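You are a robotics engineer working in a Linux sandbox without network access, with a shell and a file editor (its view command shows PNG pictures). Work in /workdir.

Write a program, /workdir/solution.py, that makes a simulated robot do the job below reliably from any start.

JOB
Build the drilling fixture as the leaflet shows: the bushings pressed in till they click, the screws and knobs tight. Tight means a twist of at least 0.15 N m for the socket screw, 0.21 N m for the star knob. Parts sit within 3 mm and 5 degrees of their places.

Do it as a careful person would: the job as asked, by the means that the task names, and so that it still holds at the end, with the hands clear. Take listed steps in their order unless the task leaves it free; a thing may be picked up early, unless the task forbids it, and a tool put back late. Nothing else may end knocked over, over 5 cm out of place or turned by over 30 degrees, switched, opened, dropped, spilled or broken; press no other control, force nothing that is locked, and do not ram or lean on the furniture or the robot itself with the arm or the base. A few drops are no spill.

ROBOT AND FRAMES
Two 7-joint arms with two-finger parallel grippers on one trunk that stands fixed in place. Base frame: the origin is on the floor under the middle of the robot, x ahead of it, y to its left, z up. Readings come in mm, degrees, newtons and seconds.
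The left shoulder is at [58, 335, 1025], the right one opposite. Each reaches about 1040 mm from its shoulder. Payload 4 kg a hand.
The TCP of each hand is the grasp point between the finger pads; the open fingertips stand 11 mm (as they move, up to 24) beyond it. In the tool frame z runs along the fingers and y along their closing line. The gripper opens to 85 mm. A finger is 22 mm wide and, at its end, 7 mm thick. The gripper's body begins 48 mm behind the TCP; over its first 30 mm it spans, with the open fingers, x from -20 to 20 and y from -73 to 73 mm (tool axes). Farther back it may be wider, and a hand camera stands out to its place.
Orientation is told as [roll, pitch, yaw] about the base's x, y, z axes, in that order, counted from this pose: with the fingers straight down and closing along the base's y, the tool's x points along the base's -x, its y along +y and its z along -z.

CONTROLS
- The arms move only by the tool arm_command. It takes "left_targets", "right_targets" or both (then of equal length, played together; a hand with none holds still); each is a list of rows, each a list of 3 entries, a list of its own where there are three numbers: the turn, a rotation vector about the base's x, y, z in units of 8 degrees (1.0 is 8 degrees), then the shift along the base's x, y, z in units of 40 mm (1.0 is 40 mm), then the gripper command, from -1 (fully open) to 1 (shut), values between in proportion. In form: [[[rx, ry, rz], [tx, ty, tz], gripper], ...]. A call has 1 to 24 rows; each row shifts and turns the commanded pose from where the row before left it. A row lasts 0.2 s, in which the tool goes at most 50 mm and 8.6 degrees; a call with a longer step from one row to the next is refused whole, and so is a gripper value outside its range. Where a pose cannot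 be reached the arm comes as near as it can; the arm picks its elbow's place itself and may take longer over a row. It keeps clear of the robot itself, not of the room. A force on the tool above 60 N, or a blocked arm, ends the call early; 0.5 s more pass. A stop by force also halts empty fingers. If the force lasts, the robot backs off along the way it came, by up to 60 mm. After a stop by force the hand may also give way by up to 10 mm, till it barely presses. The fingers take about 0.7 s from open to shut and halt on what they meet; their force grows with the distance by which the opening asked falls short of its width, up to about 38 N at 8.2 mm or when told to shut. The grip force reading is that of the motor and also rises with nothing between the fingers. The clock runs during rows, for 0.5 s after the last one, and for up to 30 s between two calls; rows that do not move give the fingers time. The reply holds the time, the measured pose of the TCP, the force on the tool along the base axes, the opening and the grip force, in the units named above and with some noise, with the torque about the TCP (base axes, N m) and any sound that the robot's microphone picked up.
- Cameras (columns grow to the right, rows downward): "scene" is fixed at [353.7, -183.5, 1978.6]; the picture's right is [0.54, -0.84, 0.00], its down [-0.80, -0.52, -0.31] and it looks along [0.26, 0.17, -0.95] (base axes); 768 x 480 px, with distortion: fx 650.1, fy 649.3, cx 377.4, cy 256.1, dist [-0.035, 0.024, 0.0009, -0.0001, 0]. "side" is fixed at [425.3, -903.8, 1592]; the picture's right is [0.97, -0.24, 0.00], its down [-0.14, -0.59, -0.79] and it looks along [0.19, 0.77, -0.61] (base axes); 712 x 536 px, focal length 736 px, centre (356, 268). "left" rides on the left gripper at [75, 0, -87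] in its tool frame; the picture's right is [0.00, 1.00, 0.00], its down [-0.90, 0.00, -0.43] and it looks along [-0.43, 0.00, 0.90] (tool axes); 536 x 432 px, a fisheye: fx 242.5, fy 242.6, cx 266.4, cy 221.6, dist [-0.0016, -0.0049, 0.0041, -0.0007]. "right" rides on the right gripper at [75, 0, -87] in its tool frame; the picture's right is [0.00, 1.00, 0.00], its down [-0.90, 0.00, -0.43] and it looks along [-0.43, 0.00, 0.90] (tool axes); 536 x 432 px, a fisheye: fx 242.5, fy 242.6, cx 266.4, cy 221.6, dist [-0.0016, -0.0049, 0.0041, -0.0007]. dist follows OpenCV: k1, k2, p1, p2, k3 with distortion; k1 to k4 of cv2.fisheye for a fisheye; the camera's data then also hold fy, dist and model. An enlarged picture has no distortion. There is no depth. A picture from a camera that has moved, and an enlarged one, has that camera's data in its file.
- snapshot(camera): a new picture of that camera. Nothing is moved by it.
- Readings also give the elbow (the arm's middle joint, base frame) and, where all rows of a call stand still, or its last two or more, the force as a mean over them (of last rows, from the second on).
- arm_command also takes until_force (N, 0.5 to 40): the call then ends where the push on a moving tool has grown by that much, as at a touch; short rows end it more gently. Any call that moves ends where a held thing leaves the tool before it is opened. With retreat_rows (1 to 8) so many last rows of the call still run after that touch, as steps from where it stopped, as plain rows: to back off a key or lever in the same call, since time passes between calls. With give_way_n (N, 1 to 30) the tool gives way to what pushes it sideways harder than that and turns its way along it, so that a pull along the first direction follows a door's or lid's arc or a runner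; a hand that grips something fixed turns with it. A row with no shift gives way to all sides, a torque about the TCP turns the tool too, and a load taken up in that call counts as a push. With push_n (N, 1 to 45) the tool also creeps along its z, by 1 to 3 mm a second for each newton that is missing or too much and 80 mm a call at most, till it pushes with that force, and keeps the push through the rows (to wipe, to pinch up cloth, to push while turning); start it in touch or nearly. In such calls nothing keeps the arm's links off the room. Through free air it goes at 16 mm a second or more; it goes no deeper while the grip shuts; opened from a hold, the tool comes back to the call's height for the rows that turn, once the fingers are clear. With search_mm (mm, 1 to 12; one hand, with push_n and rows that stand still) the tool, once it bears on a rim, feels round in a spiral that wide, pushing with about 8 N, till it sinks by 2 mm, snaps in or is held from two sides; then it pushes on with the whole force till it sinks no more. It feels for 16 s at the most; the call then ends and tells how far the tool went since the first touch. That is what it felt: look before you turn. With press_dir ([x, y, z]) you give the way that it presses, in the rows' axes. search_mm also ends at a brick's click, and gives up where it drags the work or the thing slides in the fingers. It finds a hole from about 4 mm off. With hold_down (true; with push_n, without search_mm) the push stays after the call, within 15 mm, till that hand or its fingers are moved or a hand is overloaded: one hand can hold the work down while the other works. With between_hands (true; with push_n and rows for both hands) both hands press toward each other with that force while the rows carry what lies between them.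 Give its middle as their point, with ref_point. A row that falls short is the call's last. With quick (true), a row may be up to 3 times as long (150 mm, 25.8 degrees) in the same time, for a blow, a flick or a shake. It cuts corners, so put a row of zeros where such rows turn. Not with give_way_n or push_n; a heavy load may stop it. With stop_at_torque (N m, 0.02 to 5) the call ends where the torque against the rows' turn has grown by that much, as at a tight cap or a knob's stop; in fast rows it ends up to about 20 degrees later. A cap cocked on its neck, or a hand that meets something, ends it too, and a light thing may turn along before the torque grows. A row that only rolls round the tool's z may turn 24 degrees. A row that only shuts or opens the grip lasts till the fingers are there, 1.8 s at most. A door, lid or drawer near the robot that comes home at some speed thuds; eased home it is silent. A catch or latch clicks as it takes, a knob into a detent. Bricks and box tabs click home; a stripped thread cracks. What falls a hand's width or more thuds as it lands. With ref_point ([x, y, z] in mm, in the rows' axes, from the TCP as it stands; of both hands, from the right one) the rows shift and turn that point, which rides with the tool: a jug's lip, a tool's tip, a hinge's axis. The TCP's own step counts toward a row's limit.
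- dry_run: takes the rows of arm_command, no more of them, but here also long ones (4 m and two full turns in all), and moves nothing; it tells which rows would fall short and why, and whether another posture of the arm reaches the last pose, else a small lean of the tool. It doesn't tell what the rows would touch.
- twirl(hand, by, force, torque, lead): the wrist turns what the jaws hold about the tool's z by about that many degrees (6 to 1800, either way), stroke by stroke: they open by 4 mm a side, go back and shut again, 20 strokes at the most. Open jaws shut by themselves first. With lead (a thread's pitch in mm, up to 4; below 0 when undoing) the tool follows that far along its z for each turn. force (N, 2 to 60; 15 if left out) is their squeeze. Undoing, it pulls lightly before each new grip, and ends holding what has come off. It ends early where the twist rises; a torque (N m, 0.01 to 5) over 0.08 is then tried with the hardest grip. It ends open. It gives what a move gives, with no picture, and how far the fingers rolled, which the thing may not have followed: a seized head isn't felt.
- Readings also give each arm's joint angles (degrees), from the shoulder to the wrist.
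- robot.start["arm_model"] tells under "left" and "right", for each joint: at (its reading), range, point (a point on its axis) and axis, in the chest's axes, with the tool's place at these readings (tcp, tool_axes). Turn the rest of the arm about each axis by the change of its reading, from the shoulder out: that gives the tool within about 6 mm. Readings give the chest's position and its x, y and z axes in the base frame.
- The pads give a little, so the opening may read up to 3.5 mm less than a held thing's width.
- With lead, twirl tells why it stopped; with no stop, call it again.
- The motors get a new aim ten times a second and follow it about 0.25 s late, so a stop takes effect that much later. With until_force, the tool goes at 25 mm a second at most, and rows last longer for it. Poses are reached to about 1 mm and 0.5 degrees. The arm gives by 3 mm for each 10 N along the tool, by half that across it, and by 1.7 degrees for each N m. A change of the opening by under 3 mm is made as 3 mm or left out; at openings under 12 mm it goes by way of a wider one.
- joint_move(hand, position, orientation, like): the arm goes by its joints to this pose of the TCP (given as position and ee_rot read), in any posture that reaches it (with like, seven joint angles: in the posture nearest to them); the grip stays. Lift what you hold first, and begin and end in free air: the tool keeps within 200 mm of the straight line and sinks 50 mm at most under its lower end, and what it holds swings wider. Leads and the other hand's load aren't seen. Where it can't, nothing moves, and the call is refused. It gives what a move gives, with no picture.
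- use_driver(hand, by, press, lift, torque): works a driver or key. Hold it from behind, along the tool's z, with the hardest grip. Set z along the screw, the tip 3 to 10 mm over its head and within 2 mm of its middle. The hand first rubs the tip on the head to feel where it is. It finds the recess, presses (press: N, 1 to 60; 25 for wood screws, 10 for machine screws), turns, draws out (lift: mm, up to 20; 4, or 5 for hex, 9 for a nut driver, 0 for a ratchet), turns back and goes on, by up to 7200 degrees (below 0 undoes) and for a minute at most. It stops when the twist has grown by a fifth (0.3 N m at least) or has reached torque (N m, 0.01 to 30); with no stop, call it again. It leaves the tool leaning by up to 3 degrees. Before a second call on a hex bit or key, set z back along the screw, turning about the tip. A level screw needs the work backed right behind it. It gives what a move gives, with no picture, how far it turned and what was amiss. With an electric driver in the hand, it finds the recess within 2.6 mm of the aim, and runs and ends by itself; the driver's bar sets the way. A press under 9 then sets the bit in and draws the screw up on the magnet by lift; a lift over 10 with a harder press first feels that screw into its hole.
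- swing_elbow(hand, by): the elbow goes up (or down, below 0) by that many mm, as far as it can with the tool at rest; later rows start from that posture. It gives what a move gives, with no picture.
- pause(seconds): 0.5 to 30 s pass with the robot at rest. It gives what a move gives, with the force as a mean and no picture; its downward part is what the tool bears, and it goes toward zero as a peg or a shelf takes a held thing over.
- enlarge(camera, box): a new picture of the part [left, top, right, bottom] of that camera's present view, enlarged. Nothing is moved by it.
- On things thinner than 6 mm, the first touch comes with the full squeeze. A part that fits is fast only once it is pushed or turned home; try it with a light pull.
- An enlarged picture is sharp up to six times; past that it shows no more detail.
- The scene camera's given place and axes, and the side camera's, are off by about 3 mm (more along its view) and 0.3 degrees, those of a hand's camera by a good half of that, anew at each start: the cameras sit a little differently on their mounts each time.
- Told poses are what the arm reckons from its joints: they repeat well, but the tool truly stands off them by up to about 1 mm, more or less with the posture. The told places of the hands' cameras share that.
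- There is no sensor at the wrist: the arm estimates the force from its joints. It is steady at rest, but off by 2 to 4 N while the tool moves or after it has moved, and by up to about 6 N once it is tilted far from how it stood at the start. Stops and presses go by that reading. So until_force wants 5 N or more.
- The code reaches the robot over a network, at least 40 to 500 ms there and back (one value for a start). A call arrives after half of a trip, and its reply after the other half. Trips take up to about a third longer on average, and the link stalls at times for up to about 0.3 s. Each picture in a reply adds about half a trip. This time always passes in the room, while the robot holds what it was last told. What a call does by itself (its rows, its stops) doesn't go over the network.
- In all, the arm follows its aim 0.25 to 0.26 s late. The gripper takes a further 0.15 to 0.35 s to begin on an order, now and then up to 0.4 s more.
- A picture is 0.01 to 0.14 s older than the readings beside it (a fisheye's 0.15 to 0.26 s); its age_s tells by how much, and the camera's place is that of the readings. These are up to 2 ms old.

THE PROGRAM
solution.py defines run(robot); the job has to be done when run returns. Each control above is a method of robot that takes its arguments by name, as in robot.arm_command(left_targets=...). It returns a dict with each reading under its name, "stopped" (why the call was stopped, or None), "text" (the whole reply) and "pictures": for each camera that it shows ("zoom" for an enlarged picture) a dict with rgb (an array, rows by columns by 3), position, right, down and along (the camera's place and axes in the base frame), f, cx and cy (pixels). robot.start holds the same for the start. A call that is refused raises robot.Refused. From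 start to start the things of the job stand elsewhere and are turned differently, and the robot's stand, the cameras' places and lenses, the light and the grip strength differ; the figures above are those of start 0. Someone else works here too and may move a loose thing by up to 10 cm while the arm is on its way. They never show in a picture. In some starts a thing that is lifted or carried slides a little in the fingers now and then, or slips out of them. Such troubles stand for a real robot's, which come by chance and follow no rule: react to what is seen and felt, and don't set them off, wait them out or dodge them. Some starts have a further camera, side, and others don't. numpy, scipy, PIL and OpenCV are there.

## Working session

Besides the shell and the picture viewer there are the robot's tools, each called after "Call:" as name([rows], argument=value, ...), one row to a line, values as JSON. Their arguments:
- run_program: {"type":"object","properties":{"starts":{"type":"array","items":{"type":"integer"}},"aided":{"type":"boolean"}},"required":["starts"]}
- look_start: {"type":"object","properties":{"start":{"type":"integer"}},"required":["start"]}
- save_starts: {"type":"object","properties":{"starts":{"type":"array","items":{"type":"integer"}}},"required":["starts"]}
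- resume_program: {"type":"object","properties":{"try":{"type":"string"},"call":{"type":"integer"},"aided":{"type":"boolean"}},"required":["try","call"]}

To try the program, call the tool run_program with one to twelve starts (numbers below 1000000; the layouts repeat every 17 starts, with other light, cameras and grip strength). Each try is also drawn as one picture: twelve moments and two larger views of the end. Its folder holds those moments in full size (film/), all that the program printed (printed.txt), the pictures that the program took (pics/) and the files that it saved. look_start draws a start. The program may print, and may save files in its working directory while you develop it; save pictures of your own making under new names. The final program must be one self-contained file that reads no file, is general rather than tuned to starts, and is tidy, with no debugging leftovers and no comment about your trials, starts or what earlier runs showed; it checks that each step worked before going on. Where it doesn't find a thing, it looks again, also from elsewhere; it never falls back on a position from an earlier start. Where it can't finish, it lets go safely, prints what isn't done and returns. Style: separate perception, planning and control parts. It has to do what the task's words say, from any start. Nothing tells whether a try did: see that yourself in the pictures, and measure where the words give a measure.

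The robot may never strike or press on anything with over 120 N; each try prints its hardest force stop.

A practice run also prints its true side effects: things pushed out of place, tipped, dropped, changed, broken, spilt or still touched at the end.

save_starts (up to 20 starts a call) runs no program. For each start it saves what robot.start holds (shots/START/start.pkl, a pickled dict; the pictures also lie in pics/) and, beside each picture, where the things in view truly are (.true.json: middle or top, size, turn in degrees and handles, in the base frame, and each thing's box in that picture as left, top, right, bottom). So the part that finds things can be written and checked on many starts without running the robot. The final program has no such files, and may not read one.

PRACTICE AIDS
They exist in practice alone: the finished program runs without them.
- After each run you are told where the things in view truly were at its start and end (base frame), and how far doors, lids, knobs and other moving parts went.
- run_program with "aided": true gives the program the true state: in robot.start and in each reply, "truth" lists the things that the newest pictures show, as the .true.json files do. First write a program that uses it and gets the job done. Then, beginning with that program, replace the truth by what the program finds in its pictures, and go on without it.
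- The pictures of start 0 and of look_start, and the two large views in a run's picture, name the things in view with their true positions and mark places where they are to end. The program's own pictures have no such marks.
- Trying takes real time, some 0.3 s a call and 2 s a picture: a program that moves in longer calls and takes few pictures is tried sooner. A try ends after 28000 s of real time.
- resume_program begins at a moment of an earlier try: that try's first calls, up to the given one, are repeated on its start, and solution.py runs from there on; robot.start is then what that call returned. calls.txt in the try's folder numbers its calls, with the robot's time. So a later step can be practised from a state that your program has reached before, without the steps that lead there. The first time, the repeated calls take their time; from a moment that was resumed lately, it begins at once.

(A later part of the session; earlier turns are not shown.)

```bash
cd /workdir; ls; wc -l src/*.py; free -m; nproc; df -h /workdir | tail -1
```

```text
L
__pycache__
build.sh
ed.py
exp
mont.py
pics
runs
shots
solution.py
src
start0
   217 src/a_geometry.py
   256 src/b_parts.py
   329 src/c_perception.py
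   471 src/d_planning.py
   213 src/e_control.py
   252 src/f_lookout.py
   317 src/g_job.py
  2055 total
               total        used        free      shared  buff/cache   available
Mem:            3984         330        3668          13         217        3654
Swap:              0           0           0
2
/dev/vda        252G  3.4G   78G   5% /
```

```bash
cd /workdir; cat src/a_geometry.py src/b_parts.py
```

```text
"""Builds the drilling fixture: bridge, screws, bushings, fence, knobs, stop pin.

Lengths are in mm and angles in degrees. A pose is a 4 x 4 matrix in the base frame.
The file has five parts: geometry, perception, planning, control and the job itself.
"""
import itertools
from contextlib import suppress
from dataclasses import dataclass, replace
from functools import lru_cache, partial

import cv2
import numpy as np
from scipy.optimize import least_squares
from scipy.spatial import ConvexHull
from scipy.spatial.transform import Rotation
from scipy.stats import qmc

# ======================================================================================
# Geometry: poses and the shapes of the parts
# ======================================================================================

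EX, EY, UP = np.eye(3)


def unit(v):
    v = np.asarray(v, float)
    return v / np.maximum(np.linalg.norm(v, axis=-1, keepdims=True), 1e-12)


def length(v):
    return float(np.linalg.norm(v))


def turn(vector):
    """Rotation matrix of a rotation vector."""
    return cv2.Rodrigues(np.radians(np.asarray(vector, float)))[0]


def turn_vector(matrix):
    return Rotation.from_matrix(matrix).as_rotvec(degrees=True)


def angle_between(a, b):
    return np.degrees(np.arccos(np.clip(np.sum(unit(a) * unit(b), axis=-1), -1, 1)))


def signed_angle(a, b, axis):
    return np.degrees(np.arctan2(np.sum(np.cross(a, b) * axis, axis=-1), np.sum(a * b, axis=-1)))


def swing(a, b):
    """The shortest rotation that takes direction a to direction b."""
    axis = np.cross(a, b)
    if length(axis) < 1e-9:
        axis = np.cross(a, EX if abs(a[0]) < 0.9 else EY)
    return turn(unit(axis) * angle_between(a, b))


def pose_of(position=(0, 0, 0), rotation=None):
    pose = np.eye(4)
    pose[:3, 3] = position
    if rotation is not None:
        pose[:3, :3] = rotation
    return pose


def inverse(pose):
    return pose_of(-pose[:3, :3].T @ pose[:3, 3], pose[:3, :3].T)


def apply(pose, points):
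    return np.asarray(points, float) @ pose[:3, :3].T + pose[:3, 3]


def shifted(pose, shift):
    return pose_of(pose[:3, 3] + shift, pose[:3, :3])


def turned(pose, rotation, pivot=None):
    """The pose after a rotation, given in base axes, about a pivot (its own origin if None)."""
    pivot = pose[:3, 3] if pivot is None else pivot
    return pose_of(pivot + rotation @ (pose[:3, 3] - pivot), rotation @ pose[:3, :3])


def levelled(pose):
    return turned(pose, swing(pose[:3, 2], UP))


def pose_gap(a, b):
    """Distance and angle between two poses."""
    return length(a[:3, 3] - b[:3, 3]), length(turn_vector(a[:3, :3] @ b[:3, :3].T))


def line(start, goal, pace, swing_pace=6.0):
    """Evenly spaced poses on the straight way to a goal, without the start."""
    distance, angle = pose_gap(start, goal)
    count = int(max(distance / pace, angle / swing_pace)) + 1
    vector = turn_vector(goal[:3, :3] @ start[:3, :3].T)
    return [shifted(turned(start, turn(t * vector)), t * (goal - start)[:3, 3])
            for t in np.arange(1, count + 1) / count]


def ramp(value, zero, one):
    """Rises from 0 to 1 as the value goes from one bound to the other."""
    return np.clip((value - zero) / (one - zero), 0, 1)


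def circle(count):
    angles = np.arange(count) * 2 * np.pi / count
    return np.stack([np.cos(angles), np.sin(angles)], axis=1)


class Solid:
    """An outline swept along z, scaled from level to level and possibly slanting toward x."""

    def __init__(self, outline, levels, at=(0, 0), tinted=True, slant=0.0):
        self.rings = np.array([np.c_[outline * scale + at + (slant * z, 0), np.full(len(outline), z)]
                               for z, scale in levels])
        self.corners = self.rings.reshape(-1, 3)
        coarse = self.rings[:, ::max(1, len(outline) // 12)].reshape(-1, 3)
        self.planes = np.unique(ConvexHull(coarse).equations.round(5), axis=0)
        self.middle = self.corners.mean(axis=0)
        self.radius = np.linalg.norm(self.corners - self.middle, axis=1).max()
        self.bounds = self.corners.min(axis=0), self.corners.max(axis=0)
        self.tinted = tinted

    def edges(self):
        """Rows of start, end and the normals of the two faces that meet at an edge."""
        here, after = self.rings, np.roll(self.rings, -1, axis=1)
        sides = unit(np.cross(after[1:] - here[:-1], here[1:] - after[:-1]))
        cap = np.broadcast_to(UP, here[:1].shape)
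        around = [here, after, np.concatenate([-cap, sides]), np.concatenate([sides, cap])]
        upward = [here[:-1], here[1:], sides, np.roll(sides, 1, axis=1)]
        return np.concatenate([np.stack(e, axis=2).reshape(-1, 4, 3) for e in (around, upward)])

    def skin(self, spacing):
        """Points all over the surface."""
        low, high = self.bounds
        grid = np.stack(np.meshgrid(*(np.linspace(a, b, int(np.ceil((b - a) / spacing)) + 1)
                                      for a, b in zip(low, high))), axis=-1).reshape(-1, 3)
        depth = -self.distance(grid)
        return grid[(depth > -0.3 * spacing) & (depth < 0.5 * spacing)]

    def distance(self, points):
        """A lower bound of the distance of points from the solid; negative inside."""
        return (points @ self.planes[:, :3].T + self.planes[:, 3]).max(axis=-1)

    def entry(self, starts, ends, shrink=0.0):
        """How far along each segment (0 to 1) it enters the solid; inf where it misses."""
        a = starts @ self.planes[:, :3].T + self.planes[:, 3] + shrink
        b = ends @ self.planes[:, :3].T + self.planes[:, 3] + shrink
        crossing = a / np.where(np.abs(a - b) < 1e-9, 1e-9, a - b)
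        enter = np.where((a > 0) & (b <= 0), crossing, 0).max(axis=-1)
        leave = np.where((a <= 0) & (b > 0), crossing, 1).min(axis=-1)
        return np.where(((a > 0) & (b > 0)).any(axis=-1) | (enter >= leave), np.inf, enter)


def box(x, y, z, tinted=True, slant=0.0):
    outline = np.array([[x[0], y[0]], [x[1], y[0]], [x[1], y[1]], [x[0], y[1]]], float)
    return Solid(outline, [(z[0], 1), (z[1], 1)], tinted=tinted, slant=slant)


def lathe(levels, at=(0, 0), tinted=True):
    return Solid(circle(48), levels, at, tinted)


class Shape:
    """Solids and round holes (x, y, z, radius, facing up or down), with points on their edges."""

    def __init__(self, solids, holes=(), spacing=1.5):
        self.solids = solids
        self.holes = holes
        self.corners = np.concatenate([s.corners for s in solids])
        self.size = np.ptp(self.corners, axis=0)
        self.middle = self.corners.min(axis=0) + self.size / 2
        self.radius = np.linalg.norm(self.corners - self.middle, axis=1).max()
        edges = [s.edges() for s in solids]
        owner = [np.full(len(e), i) for i, e in enumerate(edges)]
        for x, y, z, radius, facing in holes:
            out = np.c_[circle(20), np.zeros(20)]
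            rim, step = out * radius + (x, y, z), 0.1 * np.cross(UP, out)
            edges.append(np.stack([rim - step, rim + step, out * 0 + facing * UP, -out], axis=1))
            owner.append(np.full(len(rim), -1))
        edges, owner = np.concatenate(edges), np.concatenate(owner)
        spans = edges[:, 1] - edges[:, 0]
        counts = np.diff(np.round(np.cumsum(np.linalg.norm(spans, axis=1)) / spacing), prepend=0).astype(int)
        counts[owner < 0] = 1
        index = np.repeat(np.arange(len(edges)), counts)
        along = np.concatenate([(np.arange(n) + 0.5) / n for n in counts if n])
        self.points = edges[index, 0] + along[:, None] * spans[index]
        self.tangents = unit(spans[index])
        self.faces = edges[index, 2:]
        self.owner = owner[index]
        self.sharp = angle_between(self.faces[:, 0], self.faces[:, 1]) > 40
        self.tinted = np.array([s.tinted for s in solids] + [True])[self.owner]

    def hides(self, points, eye, owner=None, shrink=0.15):
        """Which points (own frame) are hidden from the eye by a solid other than their own."""
        hidden = np.zeros(len(points), bool)
        rays = unit(points - eye)
        for i, solid in enumerate(self.solids):
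            near = np.linalg.norm(np.cross(rays, solid.middle - eye), axis=1) < solid.radius - shrink
            if owner is not None:
                near &= owner != i
            if near.any():
                hidden[near] |= np.isfinite(solid.entry(points[near], eye, shrink))
        return hidden

    def visible_edges(self, eye):
        """Indices of the edge points seen from the eye, and which of them lie on a contour."""
        facing = np.einsum("nfk,nk->nf", self.faces, eye - self.points) > 0
        contour = np.where(self.owner < 0, facing[:, 0], facing[:, 0] != facing[:, 1])
        index = np.flatnonzero(contour | (facing.all(axis=1) & self.sharp))
        index = index[~self.hides(self.points[index], eye, self.owner[index])]
        return index, contour[index]


@dataclass(frozen=True)
class Colour:
    """Ranges of hue (degrees) and saturation, and the least brightness."""
    hue: tuple
    saturation: tuple
    brightness: float


BLACK = Colour((-180, 180), (0, 1), 0)
PALE_WOOD = Colour((20, 100), (0.0, 0.42), 0.55)
BROWN = Colour((0, 35), (0.17, 0.7), 0.15)


@dataclass(eq=False)
class Kind:
    """What is known of a sort of thing before it is seen."""
    name: str
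    shape: Shape
    colour: Colour = None
    symmetry: int = 360     # the smallest turn about its z that leaves it alike; 0 if it is round
    tilts: tuple = (0,)     # angles between its z and the vertical at which it can lie
    balance: float = 0.0    # z of its centre of mass

    @property
    def small(self):
        return self.shape.radius < 40


@dataclass(eq=False)
class Thing:
    kind: Kind
    pose: np.ndarray
    built_in: bool = False

    @property
    def middle(self):
        return apply(self.pose, self.kind.shape.middle)


def mismatch(kind, a, b):
    """The farthest that a point of a thing moves from one pose to another."""
    return np.linalg.norm(apply(a, kind.shape.corners) - apply(b, kind.shape.corners), axis=1).max()


def through(holes, top, bottom=0):
    return [(x, y, z, r, facing) for x, y, r in holes for z, facing in ((top, 1), (bottom, -1))]


def peg(radius, height, shank_radius, shank_length, bore=0):
    """A head on a shank, with the origin under the head."""
    head = lathe([(0, radius), (height - 0.9, radius), (height, radius - 0.9)])
    shank = lathe([(-shank_length, shank_radius - 1.1), (1.1 - shank_length, shank_radius),
                   (0, shank_radius)], tinted=not bore)
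    return Shape([head, shank], through([(0, 0, bore)], height, -shank_length) if bore else (), 1.0)


def bushing(name, colour, radius, bore):
    return Kind(name, peg(radius, 11, radius - 3.5, 13, bore), colour, 0, (0, 90, 74, 180), 2)


def knob_shape():
    star = circle(72) * (16.56 + 1.44 * np.cos(np.arange(72) * np.pi / 6))[:, None]
    shape = Shape([Solid(star, [(11, 0.9), (12.9, 1), (23.35, 1), (25, 0.92)]),
                   lathe([(0, 10.3), (11, 10.3)])], [(0, 0, 0, 4, -1)], 1.0)
    shape.sharp &= shape.owner != 0
    return shape


def base_shape():
    solids = [box((-75, 75), (-120, 120), (0, 18))]
    holes = [(-56, y, 18, 4.1, 1) for y in (-45, 0, 45)]
    for side in (1, -1):
        solids += [box((-36, -4), (90 * side - 22, 90 * side + 22), (18, 40), False),
                   lathe([(40, 3), (46.8, 3), (48, 1.8)], (-14, 101 * side), False),
                   lathe([(18, 3.9), (55, 3.9), (56, 2.9)], (50, 70 * side), False)]
        holes.append((-20, 80 * side, 40, 4, 1))
    shape = Shape(solids, holes, 3.0)
    shape.sharp &= np.isin(shape.owner, (0, 1, 4))
    return shape


def board_shape():
    """The parts board with its rack, two rests and the hex key in its stand."""
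    solids = [box((-170, 170), (-350, 350), (-9, 0)),
              box((-132, 128), (-220, -170), (0, 22), False),
              box((-63, -53), (160, 278), (0, 7), False),
              box((53, 63), (160, 278), (0, 7), False),
              box((20, 70), (-310, -260), (0, 50), False),
              box((42, 48), (-288, -282), (50, 100), False),
              box((7, 83), (-295, -275), (100, 120), False)]
    rack = ((-105, 8), (-58, 9.5), (-10, 6.5), (32, 4.5), (70, 4.5), (108, 4.5))
    return Shape(solids, [(x, -195, 22, r, 1) for x, r in rack], 5.0)


BENCH = Kind("bench", Shape([box((-230, 450), (-700, 650), (-40, 0))], spacing=500))
BOARD = Kind("parts board", board_shape(), BROWN)
LEAFLET = Kind("leaflet", Shape([box((0, 3), (-210, 210), (2, 264), slant=0.53)], spacing=6),
               Colour((-180, 180), (0, 0.25), 0.35))
BASE = Kind("base", base_shape(), PALE_WOOD)
BRIDGE = Kind("bridge", Shape([box((-16, 16), (-112, 112), (0, 14))], through(
    [(6, 101, 3.05), (0, 80, 4.3), (0, 38, 6.05), (0, 0, 7.55), (0, -38, 9.05), (0, -80, 4.3),
     (6, -101, 3.05)], 14), 3.0), Colour((186, 228), (0.3, 1), 0.25), balance=7)
FENCE = Kind("fence", Shape([box((-14, 14), (-120, 120), (0, 22))],
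                            through([(0, 70, 4.5), (0, -70, 4.5)], 22), 3.0), BROWN, 180, balance=11)
SCREW = Kind("socket screw", peg(6.5, 8, 4, 25.5), BLACK, 0, (83, 180), -5)
PIN = Kind("stop pin", peg(7, 18, 4, 13), Colour((32, 58), (0.5, 1), 0.2), 0, (0, 90, 180), 6)
KNOB = Kind("star knob", knob_shape(), Colour((12, 37), (0.5, 1), 0.68), 60, (0, 90, 65, 180), 15)
RED = bushing("red bushing", Colour((-15, 10), (0.52, 1), 0.4), 9.5, 3)
YELLOW = bushing("yellow bushing", Colour((44, 64), (0.45, 1), 0.45), 11, 4)
GREEN = bushing("green bushing", Colour((105, 160), (0.3, 1), 0.18), 12.5, 5)
PARTS = {BRIDGE: 1, FENCE: 1, KNOB: 2, GREEN: 1, RED: 1, YELLOW: 1, PIN: 1, SCREW: 2}


@dataclass(eq=False)
class Seat:
    """Where a part belongs on the base, and three heights of the part over that place."""
    name: str
    kind: Kind
    place: tuple
    entry: float        # it begins to go into its hole or onto its pins
    release: float      # the fingers let go
    rest: float = 0.0   # it may stay this high until it is pressed or turned home

    def pose(self, base, height=0.0):
        return base @ pose_of(self.place + height * UP)


BRIDGE_SEAT = Seat("bridge", BRIDGE, (-20, 0, 40), 8, 0.6)
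SCREW_SEATS = [Seat("left screw", SCREW, (-20, 80, 54), 25.5, 12, 8),
               Seat("right screw", SCREW, (-20, -80, 54), 25.5, 12, 8)]
BUSHING_SEATS = [Seat(kind.name, kind, (-20, y, 54), 13, 5, 6) for kind, y in ((RED, 38), (YELLOW, 0), (GREEN, -38))]
FENCE_SEAT = Seat("fence", FENCE, (50, 0, 18), 38, 0.8)
KNOB_SEATS = [Seat("left knob", KNOB, (50, 70, 40), 16, 8.5, 8),
              Seat("right knob", KNOB, (50, -70, 40), 16, 8.5, 8)]
PIN_SEAT = Seat("stop pin", PIN, (-56, -45, 18), 13, 5, 6)
SEATS = [BRIDGE_SEAT, *SCREW_SEATS, *BUSHING_SEATS, FENCE_SEAT, *KNOB_SEATS, PIN_SEAT]


@dataclass
class Thread:
    """How the fingers take a screw or a knob to turn it, and the twist in N m at which it is tight."""
    width: float
    depth: float
    tight: float
    pitch: float = 1.25


THREADS = {SCREW: Thread(13, 6.3, 0.15), KNOB: Thread(31.1, 11, 0.21)}


def tip_reach(gap):
    """How far the fingertips stand beyond the TCP at an opening."""
    return float(np.interp(gap, [0, 13, 25, 40, 60, 85], [23.6, 24.2, 23.7, 22.4, 18.8, 11]))


@lru_cache(maxsize=None)
def gripper(gap):
    """The hand in its tool frame at an opening in whole mm; the fingers' solids come first."""
    tip, half = tip_reach(gap), gap / 2

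    def pair(x, y, z):
        return [box((-x, x), sorted(side * np.array(y)), z) for side in (1, -1)]

    return Kind("hand", Shape(pair(11, (half, half + 7), (tip - 38, tip))
                              + pair(7.5, (half, half + 13.5), (tip - 45, tip - 7))
                              + pair(14, (half, half + 33), (tip - 60, tip - 41))
                              + [box((-20, 20), (-73, 73), (-85, -48)),
                                 Solid(circle(12), [(-350, 50), (-85, 44)]),
                                 box((-52, -30), (-17, 17), (-120, -85)),
                                 box((30, 102), (-24, 24), (-130, -95)),
                                 box((85, 102), (-24, 24), (-95, -78))], spacing=50))


class World:
    """The things whose places are known."""

    def __init__(self, things=()):
        self.things = list(things)

    def add(self, kind, pose):
        self.things.append(Thing(kind, pose))
        return self.things[-1]

    def forget(self, thing):
        self.things = [t for t in self.things if t is not thing]

    def loose(self, kind):
        return [t for t in self.things if t.kind is kind and not t.built_in]

    def the(self, kind):
        return next(t for t in self.things if t.kind is kind)

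    def without(self, *things):
        return World(t for t in self.things if t not in things)

    def move_base(self, pose):
        """Takes note of a new place of the base and of all that is built onto it."""
        base = self.the(BASE)
        change = pose @ inverse(base.pose)
        for thing in self.things:
            if thing.built_in or thing is base:
                thing.pose = change @ thing.pose

    def cast(self, starts, ends):
        """How far along each segment (0 to 1, or inf) a thing is met, and that thing's index."""
        starts = np.broadcast_to(starts, ends.shape)
        nearest, met = np.full(len(ends), np.inf), np.full(len(ends), -1)
        for index, thing in enumerate(self.things):
            a, b = apply(inverse(thing.pose), starts), apply(inverse(thing.pose), ends)
            rays = unit(b - a)
            for solid in thing.kind.shape.solids:
                near = np.flatnonzero(np.linalg.norm(np.cross(rays, solid.middle - a), axis=1) < solid.radius)
                entry = solid.entry(a[near], b[near])
                closer = entry < nearest[near]
                nearest[near[closer]], met[near[closer]] = entry[closer], index
        return nearest, met

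    def height_under(self, points):
        """The height of the topmost surface at each point's x and y."""
        level = self.the(BENCH).pose[2, 3]
        ends = np.c_[points[:, :2], np.full(len(points), level)]
        return level + 90 * (1 - np.minimum(self.cast(ends + 90 * UP, ends)[0], 1))

    def hole_under(self, point):
        """The height of the topmost hole right under or over a point, if there is one."""
        rims = [apply(t.pose, hole[:3]) for t in self.things if not t.kind.small
                for hole in t.kind.shape.holes]
        return max((rim[2] for rim in rims if length((rim - point)[:2]) < 9), default=None)

    def settle(self, kind, pose):
        """The pose after the thing has sunk onto what is under it and tipped lengthwise to rest."""
        shape, centre = kind.shape, apply(pose, kind.balance * UP)
        upright = pose[2, 2] > 0.9
        rim = self.hole_under(pose[:3, 3]) if kind.small and upright else None
        if rim is not None:
            return shifted(pose, (rim - pose[2, 3]) * UP)
        along = unit(pose[:3, 1 if abs(pose[2, 2]) > 0.9 else 2] * (1, 1, 0))
        offsets = apply(pose, shape.points) - centre
        ahead, above = offsets @ along, offsets[:, 2]
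        stations = np.linspace(ahead.min() + 2, ahead.max() - 2, 49)
        keels = [centre + stations[:, None] * along + aside * np.cross(along, UP)
                 for aside in ((0,) if kind.small else (-12, 0, 12))]
        ground = np.max([self.height_under(keel) for keel in keels], axis=0)
        ground[ground > np.median(ground) + 17] = np.median(ground)
        ground = np.interp(ahead, stations, ground)

        def height(tip):
            return (ground - above * np.cos(np.radians(tip)) - ahead * np.sin(np.radians(tip))).max()

        tip = 0.0
        for step in (0.5, -0.5):
            while abs(tip) < 35 and height(tip + step) < height(tip):
                tip += step
        return shifted(turned(pose, turn(np.cross(along, UP) * tip), centre), (height(tip) - centre[2]) * UP)
```

```bash
cd /workdir; cat src/c_perception.py
```

```text
# ======================================================================================
# Perception: finding shapes in pictures and fitting their edges
# ======================================================================================

DIRECTIONS = circle(16)[:8]     # the directions in which edge strength is mapped
SURE, LIKELY = 0.8, 0.55        # credits at which a sighting needs no rival, and counts at all


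class View:
    """An undistorted picture, its camera's pose, and the hands that may stand in the way."""

    def __init__(self, picture, camera, focus, hands=()):
        self.camera = camera
        self.f = picture["f"]
        self.centre = np.array([picture["cx"], picture["cy"]]) - 0.5
        self.image = cv2.GaussianBlur(picture["rgb"].astype(np.float32) / 255, (0, 0), 0.8)
        self.size = np.array(self.image.shape[1::-1])
        self.scale = self.f / max(apply(inverse(camera), focus)[2], 30)     # pixels per mm
        self.hands = list(hands)
        self.maps = {}

    @property
    def eye(self):
        return self.camera[:3, 3]

    def project(self, points):
        local = apply(inverse(self.camera), points)
        return self.f * local[..., :2] / np.maximum(local[..., 2:], 1) + self.centre

    def rays(self, pixels):
        return unit(np.c_[(pixels - self.centre) / self.f, np.ones(len(pixels))]) @ self.camera[:3, :3].T

    def contains(self, pixels, border=3):
        return ((pixels > border) & (pixels < self.size - 1 - border)).all(axis=-1)

    def likeness(self, colour):
        """For each pixel, from 0 to 1, how well it has a colour; black is judged by its surroundings."""
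        if colour not in self.maps:
            hue, saturation, brightness = cv2.split(cv2.cvtColor(self.image, cv2.COLOR_RGB2HSV))
            if colour is BLACK:
                span = int(16 * self.scale) | 1
                around = cv2.morphologyEx(brightness, cv2.MORPH_CLOSE, np.ones((span, span), np.uint8))
                around = np.minimum(around, 0.45) + 0.02
                like = ramp((brightness + 0.02) / around, 0.75, 0.45) * ramp(brightness * saturation / around, 0.22, 0.12)
            else:
                off = np.abs((hue - np.mean(colour.hue) + 180) % 360 - 180) - np.ptp(colour.hue) / 2
                unglared = saturation * (1 + ramp(brightness, 0.85, 1))
                like = (ramp(off, 6, 0)
                        * ramp(unglared - colour.saturation[0], -0.12, 0)
                        * ramp(saturation - colour.saturation[1], 0.12, 0)
                        * ramp(brightness - colour.brightness, -0.12, 0))
            self.maps[colour] = like.astype(np.float32)
        return self.maps[colour]

    def edge_strength(self, slack):
        """For each of DIRECTIONS and each pixel, how clear an edge runs across it within slack pixels."""
        if slack not in self.maps:
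            smooth = cv2.GaussianBlur(self.image, (0, 0), max(0.5, 0.25 * self.scale))
            dx, dy = (cv2.Sobel(smooth, -1, i, 1 - i, scale=0.25) for i in (1, 0))
            xx, xy, yy = (dx * dx).sum(axis=2), (dx * dy).sum(axis=2), (dy * dy).sum(axis=2)
            contrast = np.sqrt(xx + yy) * max(1, 0.25 * self.scale) / (smooth.mean(axis=2) + 0.1)
            disc = cv2.getStructuringElement(cv2.MORPH_ELLIPSE, (2 * slack + 1,) * 2)
            shares = [(c * c * xx + 2 * c * s * xy + s * s * yy) / (xx + yy + 1e-9) for c, s in DIRECTIONS]
            self.maps[slack] = np.array([cv2.dilate(
                (ramp(contrast, 0.05, 0.25) * ramp(share, 0.7, 0.93)).astype(np.float32), disc)
                for share in shares])
        return self.maps[slack]


def sample(image, pixels):
    pixels = pixels.astype(np.float32)
    return cv2.remap(image, pixels[..., 0], pixels[..., 1], cv2.INTER_LINEAR, borderMode=cv2.BORDER_REPLICATE)


class Outline:
    """The edge points of a thing that a view should show, with their places in the picture."""

    def __init__(self, kind, pose, view, others=(), most=400):
        shape = kind.shape
        index, contour = shape.visible_edges(apply(inverse(pose), view.eye))
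        thinned = np.linspace(0, len(index) - 1, min(most, len(index))).astype(int)
        index, contour = index[thinned], contour[thinned]
        points = apply(pose, shape.points[index])
        pixels = view.project(points)
        shown = view.contains(pixels) if others is not None else np.ones(len(index), bool)
        for other in [] if others is None else list(others) + view.hands:
            into = inverse(other.pose)
            shown[shown] = ~other.kind.shape.hides(apply(into, points[shown]), apply(into, view.eye), shrink=0.8)
        self.kind, self.view = kind, view
        self.share_shown = shown.sum() / max(len(shown), 1)
        index, points, self.pixels = index[shown], points[shown], pixels[shown]
        self.local = shape.points[index]
        self.contour = contour[shown]
        self.bounds_colour = self.contour & shape.tinted[index]
        along = unit(view.project(points + 0.1 * shape.tangents[index] @ pose[:3, :3].T) - self.pixels)
        outward = view.project(points + 0.1 * shape.faces[index].sum(axis=1) @ pose[:3, :3].T) - self.pixels
        across = along[:, ::-1] * (1, -1)
        self.normals = across * np.where((across * outward).sum(axis=1) < 0, -1, 1)[:, None]

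    def edges_nearby(self, width, keep=4):
        """Offsets along the normals, in pixels, of the clearest edges within a width, and their clarity."""
        view, count = self.view, len(self.pixels)
        step = max(0.5, width / 40)
        offsets = np.arange(-width - 2 * step, width + 2.1 * step, step)
        line = self.pixels[:, None] + offsets[:, None] * self.normals[:, None]
        aside = max(1.0, 0.25 * view.scale)
        strips = [sample(view.image, line + k * aside * self.normals[:, None, ::-1] * (1, -1)) for k in (-1, 0, 1)]
        profile = sum(strips) / 3
        slope = np.linalg.norm(profile[:, 2:] - profile[:, :-2], axis=2) / step
        drift = np.linalg.norm(strips[2] - strips[0], axis=2)[:, 2:-2] / aside
        before, here, after = slope[:, :-2], slope[:, 1:-1], slope[:, 2:]
        contrast = here / (profile[:, 2:-2].mean(axis=2) + 0.1)
        clarity = ((here >= before) & (here > after)) * ramp(drift / (here + 1e-6), 0.9, 0.45)
        clarity = clarity * (0.7 * ramp(contrast, 0.04, 0.14) + 0.3 * ramp(contrast, 0.14, 0.5))
        like = sample(view.likeness(self.kind.colour), line)
        reach = int(np.ceil(2 / step))
        like = np.pad(like, ((0, 0), (reach, reach)), mode="edge")
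        fall = (like[:, :-2 * reach] - like[:, 2 * reach:])[:, 2:-2]
        clarity = clarity * np.where(self.bounds_colour[:, None], np.interp(fall, (-0.5, 0, 0.5), (0.3, 0.8, 1)), 0.8)
        places = offsets[2:-2] + 0.5 * step * (before - after) / np.minimum(before - 2 * here + after, -1e-9)
        best = np.argsort(-clarity, axis=1)[:, :keep]
        rows = np.arange(count)[:, None]
        return np.clip(places[rows, best], -2 * width, 2 * width), clarity[rows, best]

    def gradients(self, pose, pivot):
        """Change of each point's offset with a shift of the thing and a turn about a pivot."""
        view, points = self.view, apply(pose, self.local)
        local = apply(inverse(view.camera), points)
        slant = -(self.normals * local[:, :2]).sum(axis=1) / local[:, 2]
        shift = (np.c_[self.normals, slant] * view.f / local[:, 2:]) @ view.camera[:3, :3].T
        return np.c_[shift, np.radians(np.cross(points - pivot, shift))]

    def agreement(self, tolerance=0.4):
        """The share of the points that lie on an edge of the picture."""
        if len(self.pixels) < 12:
            return 0.0
        near = max(1.0, tolerance * self.view.scale)
        offsets, clarity = self.edges_nearby(2 * near)
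        found = (ramp(clarity, 0.1, 0.5) * ramp(np.abs(offsets), 1.6 * near, 0.8 * near)).max(axis=1)
        return float(np.average(found, weights=np.where(self.contour, 1, 0.25)))


def spread(shift, tilt, spin, axes=np.eye(3)):
    """How unsure a pose is: shifts along the axes, tilts about the first two, a spin about the third."""
    sizes = np.r_[np.broadcast_to(shift, 3), np.broadcast_to(tilt, 2), spin]
    return np.kron(np.eye(2), axes) * sizes


def fit(kind, guess, views, doubt, reach, others=()):
    """The pose near a guess at which a thing's edges meet those of the pictures, sought within reach mm."""
    pivot = apply(guess, kind.shape.middle)
    change, pose = np.zeros(6), guess
    while True:
        rows = []
        for view in views:
            outline = Outline(kind, pose, view, others)
            if len(outline.pixels) >= 6:
                width = max(2.0, reach * view.scale)
                rows.append((outline.gradients(pose, apply(pose, kind.shape.middle)) @ doubt,
                             *outline.edges_nearby(width), np.full(len(outline.pixels), width)))
        if not rows:
            return pose
        slopes, offsets, clarity, widths = (np.concatenate(column) for column in zip(*rows))
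        step = np.zeros(6)
        for narrowing in np.geomspace(0.7, 0.2, 8):
            blur = np.maximum(widths * narrowing, 0.5)[:, None]
            weights = clarity * np.exp(-0.5 * ((offsets - (slopes @ step)[:, None]) / blur) ** 2)
            weights = weights ** 2 / ((weights ** 2).sum(axis=1, keepdims=True) + 0.02) / (2 * blur) ** 2
            normal = slopes.T @ (slopes * weights.sum(axis=1, keepdims=True)) + np.eye(6)
            step = np.linalg.solve(normal, slopes.T @ (weights * offsets).sum(axis=1) - change)
        change += step
        twist = doubt @ change
        pose = shifted(turned(guess, turn(twist[3:]), pivot), twist[:3])
        if reach < max(0.6, 1.5 / max(view.scale for view in views)):
            return pose
        reach *= 0.55


def agreement(kind, pose, views, others=()):
    """How well the pictures bear out a pose, from 0 to 1; little of it in view counts against it."""
    outlines = [Outline(kind, pose, view, others) for view in views]
    shown = np.array([o.share_shown for o in outlines])
    scores = np.array([o.agreement() for o in outlines])
    return float(scores @ shown / max(shown.sum(), 1e-6) * np.interp(shown.max(), (0.1, 0.3, 0.8), (0, 0.8, 1)))


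def attitudes(kind):
    """Rotations in which a thing may be lying, in steps that suit its size."""
    for tilt in kind.tilts:
        span = kind.symmetry if tilt % 180 == 0 else 360
        step = 12 if kind.small else 2
        for yaw in range(0, max(span, 1), step):
            yield turn(UP * yaw) @ turn(EX * tilt)


def likely_spots(kind, view, world, step):
    """Points on the known surfaces, step mm apart, over which the picture has the thing's colour."""
    stride = max(1, round(step * view.scale))
    span = max(1, round(min(0.6 * kind.shape.size[:2].min(), 30) * view.scale))
    like = cv2.blur(view.likeness(kind.colour), (span, span))
    pixels = np.argwhere(like[::stride, ::stride] >= (0 if kind is BOARD else 0.35))[:, ::-1] * stride
    rays = view.rays(pixels)
    along, met = world.cast(view.eye, view.eye + 2500 * rays)
    bearing = np.array([not t.kind.small and t.kind is not LEAFLET for t in world.things] + [False])
    usable = bearing[met] & (rays[:, 2] < -0.3)
    return view.eye + 2500 * along[usable, None] * rays[usable]


def edge_scores(kind, view, rotation, middles, step):
    """For each place of its middle, how well the outline of a thing so turned meets edges."""
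    strength = view.edge_strength(max(1, round(0.6 * step * view.scale)))
    origins = middles - rotation @ kind.shape.middle
    outline = Outline(kind, pose_of(origins.mean(axis=0), rotation), view, None, 64)
    direction = np.abs(outline.normals @ DIRECTIONS.T).argmax(axis=1)
    pixels = view.project(origins[:, None] + outline.local @ rotation.T)
    inside = view.contains(pixels)
    u, v = np.moveaxis(np.rint(pixels * inside[..., None]).astype(int), -1, 0)
    return (strength[direction, v, u] * inside).sum(axis=1) / (inside.sum(axis=1) + 16)


def best_distinct(kind, scored, apart, count):
    """The best poses among (score, middle, rotation) that differ in place or in direction."""
    chosen, axis = [], 2 if kind.small else 1
    for _, middle, rotation in sorted(scored, key=lambda entry: -entry[0]):
        rivals = [r for m, r in chosen if length(m - middle) < apart]
        if len(rivals) < 3 and all(angle_between(r[:, axis], rotation[:, axis]) > 25 for r in rivals):
            chosen.append((middle, rotation))
        if len(chosen) == count:
            break
    return [pose_of(middle - rotation @ kind.shape.middle, rotation) for middle, rotation in chosen]


def rough_poses(kind, view, spots, step, count):
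    """The few poses over some spots at which a thing's outline best meets edges."""
    cells = np.unique(np.floor(spots[:, :2] / (70 * step)), axis=0, return_inverse=True)[1].ravel()
    scored = []
    for cell in np.unique(cells):
        ground = spots[cells == cell]
        upward = (view.eye - ground) / (view.eye - ground)[:, 2:]
        for rotation in attitudes(kind):
            middles = ground - upward * ((kind.shape.corners - kind.shape.middle) @ rotation[2]).min()
            scores = edge_scores(kind, view, rotation, middles, step)
            scored += [(scores[i], middles[i], rotation) for i in np.argsort(-scores)[:3]]
    return best_distinct(kind, scored, 5 * step, count)


def lay_along_sight(kind, pose, eye, world):
    """The resting pose that looks the same from the eye."""
    sight = apply(pose, kind.shape.middle) - eye
    rest = pose
    for _ in range(2):
        rise = (apply(world.settle(kind, rest), kind.shape.middle) - apply(pose, kind.shape.middle))[2]
        rest = shifted(pose, sight * rise / sight[2])
    return world.settle(kind, rest)


def colour_share(kind, pose, view, others=()):
    """How much of the thing's coloured body, as far as it is in view, shows its colour."""
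    corners = view.project(apply(pose, kind.shape.corners))
    low, high = np.maximum(corners.min(axis=0), 0), np.minimum(corners.max(axis=0), view.size - 1)
    pixels = np.stack(np.meshgrid(*np.linspace(low, high, 24).T), axis=-1).reshape(-1, 2)
    ends, into = view.eye + 2500 * view.rays(pixels), inverse(pose)
    entries = np.array([s.entry(apply(into, view.eye), apply(into, ends)) for s in kind.shape.solids])
    tinted = np.array([s.tinted for s in kind.shape.solids])[entries.argmin(axis=0)]
    unhidden = entries.min(axis=0) < World(list(others) + view.hands).cast(view.eye, ends)[0]
    pixels = pixels[tinted & unhidden & view.contains(pixels, 0)]
    return float(sample(view.likeness(kind.colour), pixels[None]).mean()) if len(pixels) else 0.0


def credit(kind, pose, views, others=()):
    """How well edges and colour together bear out a pose, from 0 to 1."""
    colour = max(colour_share(kind, pose, view, others) for view in views)
    return agreement(kind, pose, views, others) * float(ramp(colour, 0.1, 0.5))


def find(kind, view, world, near=None, within=np.inf):
    """(Credit, pose) of what looks like such a thing at rest, best first."""
    step = max(1.5 if kind.small else kind.shape.radius / 28, 2 / view.scale)
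    spots = likely_spots(kind, view, world, step)
    if near is not None:
        spots = spots[np.linalg.norm((spots - near)[:, :2], axis=1) < within]
    sightings = []
    for pose in rough_poses(kind, view, spots, step, 6):
        if kind in PARTS:
            pose = lay_along_sight(kind, pose, view.eye, world)
        doubt = spread((step, step, 0.3), 1, 10) if kind.small else spread((step, step, 0.5), 0.1, 2)
        pose = fit(kind, pose, [view], doubt, 1.5 * step, world.things)
        sightings.append((credit(kind, pose, [view], world.things), pose))
    return sorted(sightings, key=lambda entry: -entry[0])


def refit(kind, guess, views, doubt, others=()):
    """(Credit, pose) of a thing that may be off a guess by three times the doubt in any respect."""
    step = 2.0 if kind.small else 3.0

    def fitted(start):
        pose = fit(kind, start, views, doubt, 2 * step, others)
        return credit(kind, pose, views, others), pose

    best = fitted(guess)
    if best[0] > SURE:
        return best
    offsets = 6 * qmc.Halton(3, scramble=False).random(401)[1:] - 3
    middles = apply(guess, kind.shape.middle) + offsets @ doubt[:3, :3].T
    scored = []
    for vector in offsets[:40] @ doubt[3:, 3:].T:
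        rotation = turn(vector) @ guess[:3, :3]
        scores = sum(edge_scores(kind, view, rotation, middles, step) for view in views)
        scored += [(scores[i], middles[i], rotation) for i in np.argsort(-scores)[:3]]
    return max([best] + [fitted(pose) for pose in best_distinct(kind, scored, step, 5)], key=lambda entry: entry[0])


def solve_mount(cameras, seen):
    """The error of a hand camera's told pose, and the pose of a level thing seen from several sides."""
    marks = np.c_[circle(4) * 75, np.full(4, 18)]
    rough = levelled(seen[0])

    def unpack(x):
        return pose_of(x[:3], turn(x[3:6])), rough @ pose_of(x[6:9], turn(x[9] * UP))

    def misfits(x):
        mount, pose = unpack(x)
        offsets = [apply(camera @ mount @ inverse(camera) @ one, marks) - apply(pose, marks)
                   for camera, one in zip(cameras, seen)]
        return np.r_[np.ravel(offsets), x[:3] / 3, x[3:6] / 0.2]

    return unpack(least_squares(misfits, np.zeros(10), loss="soft_l1").x)
```

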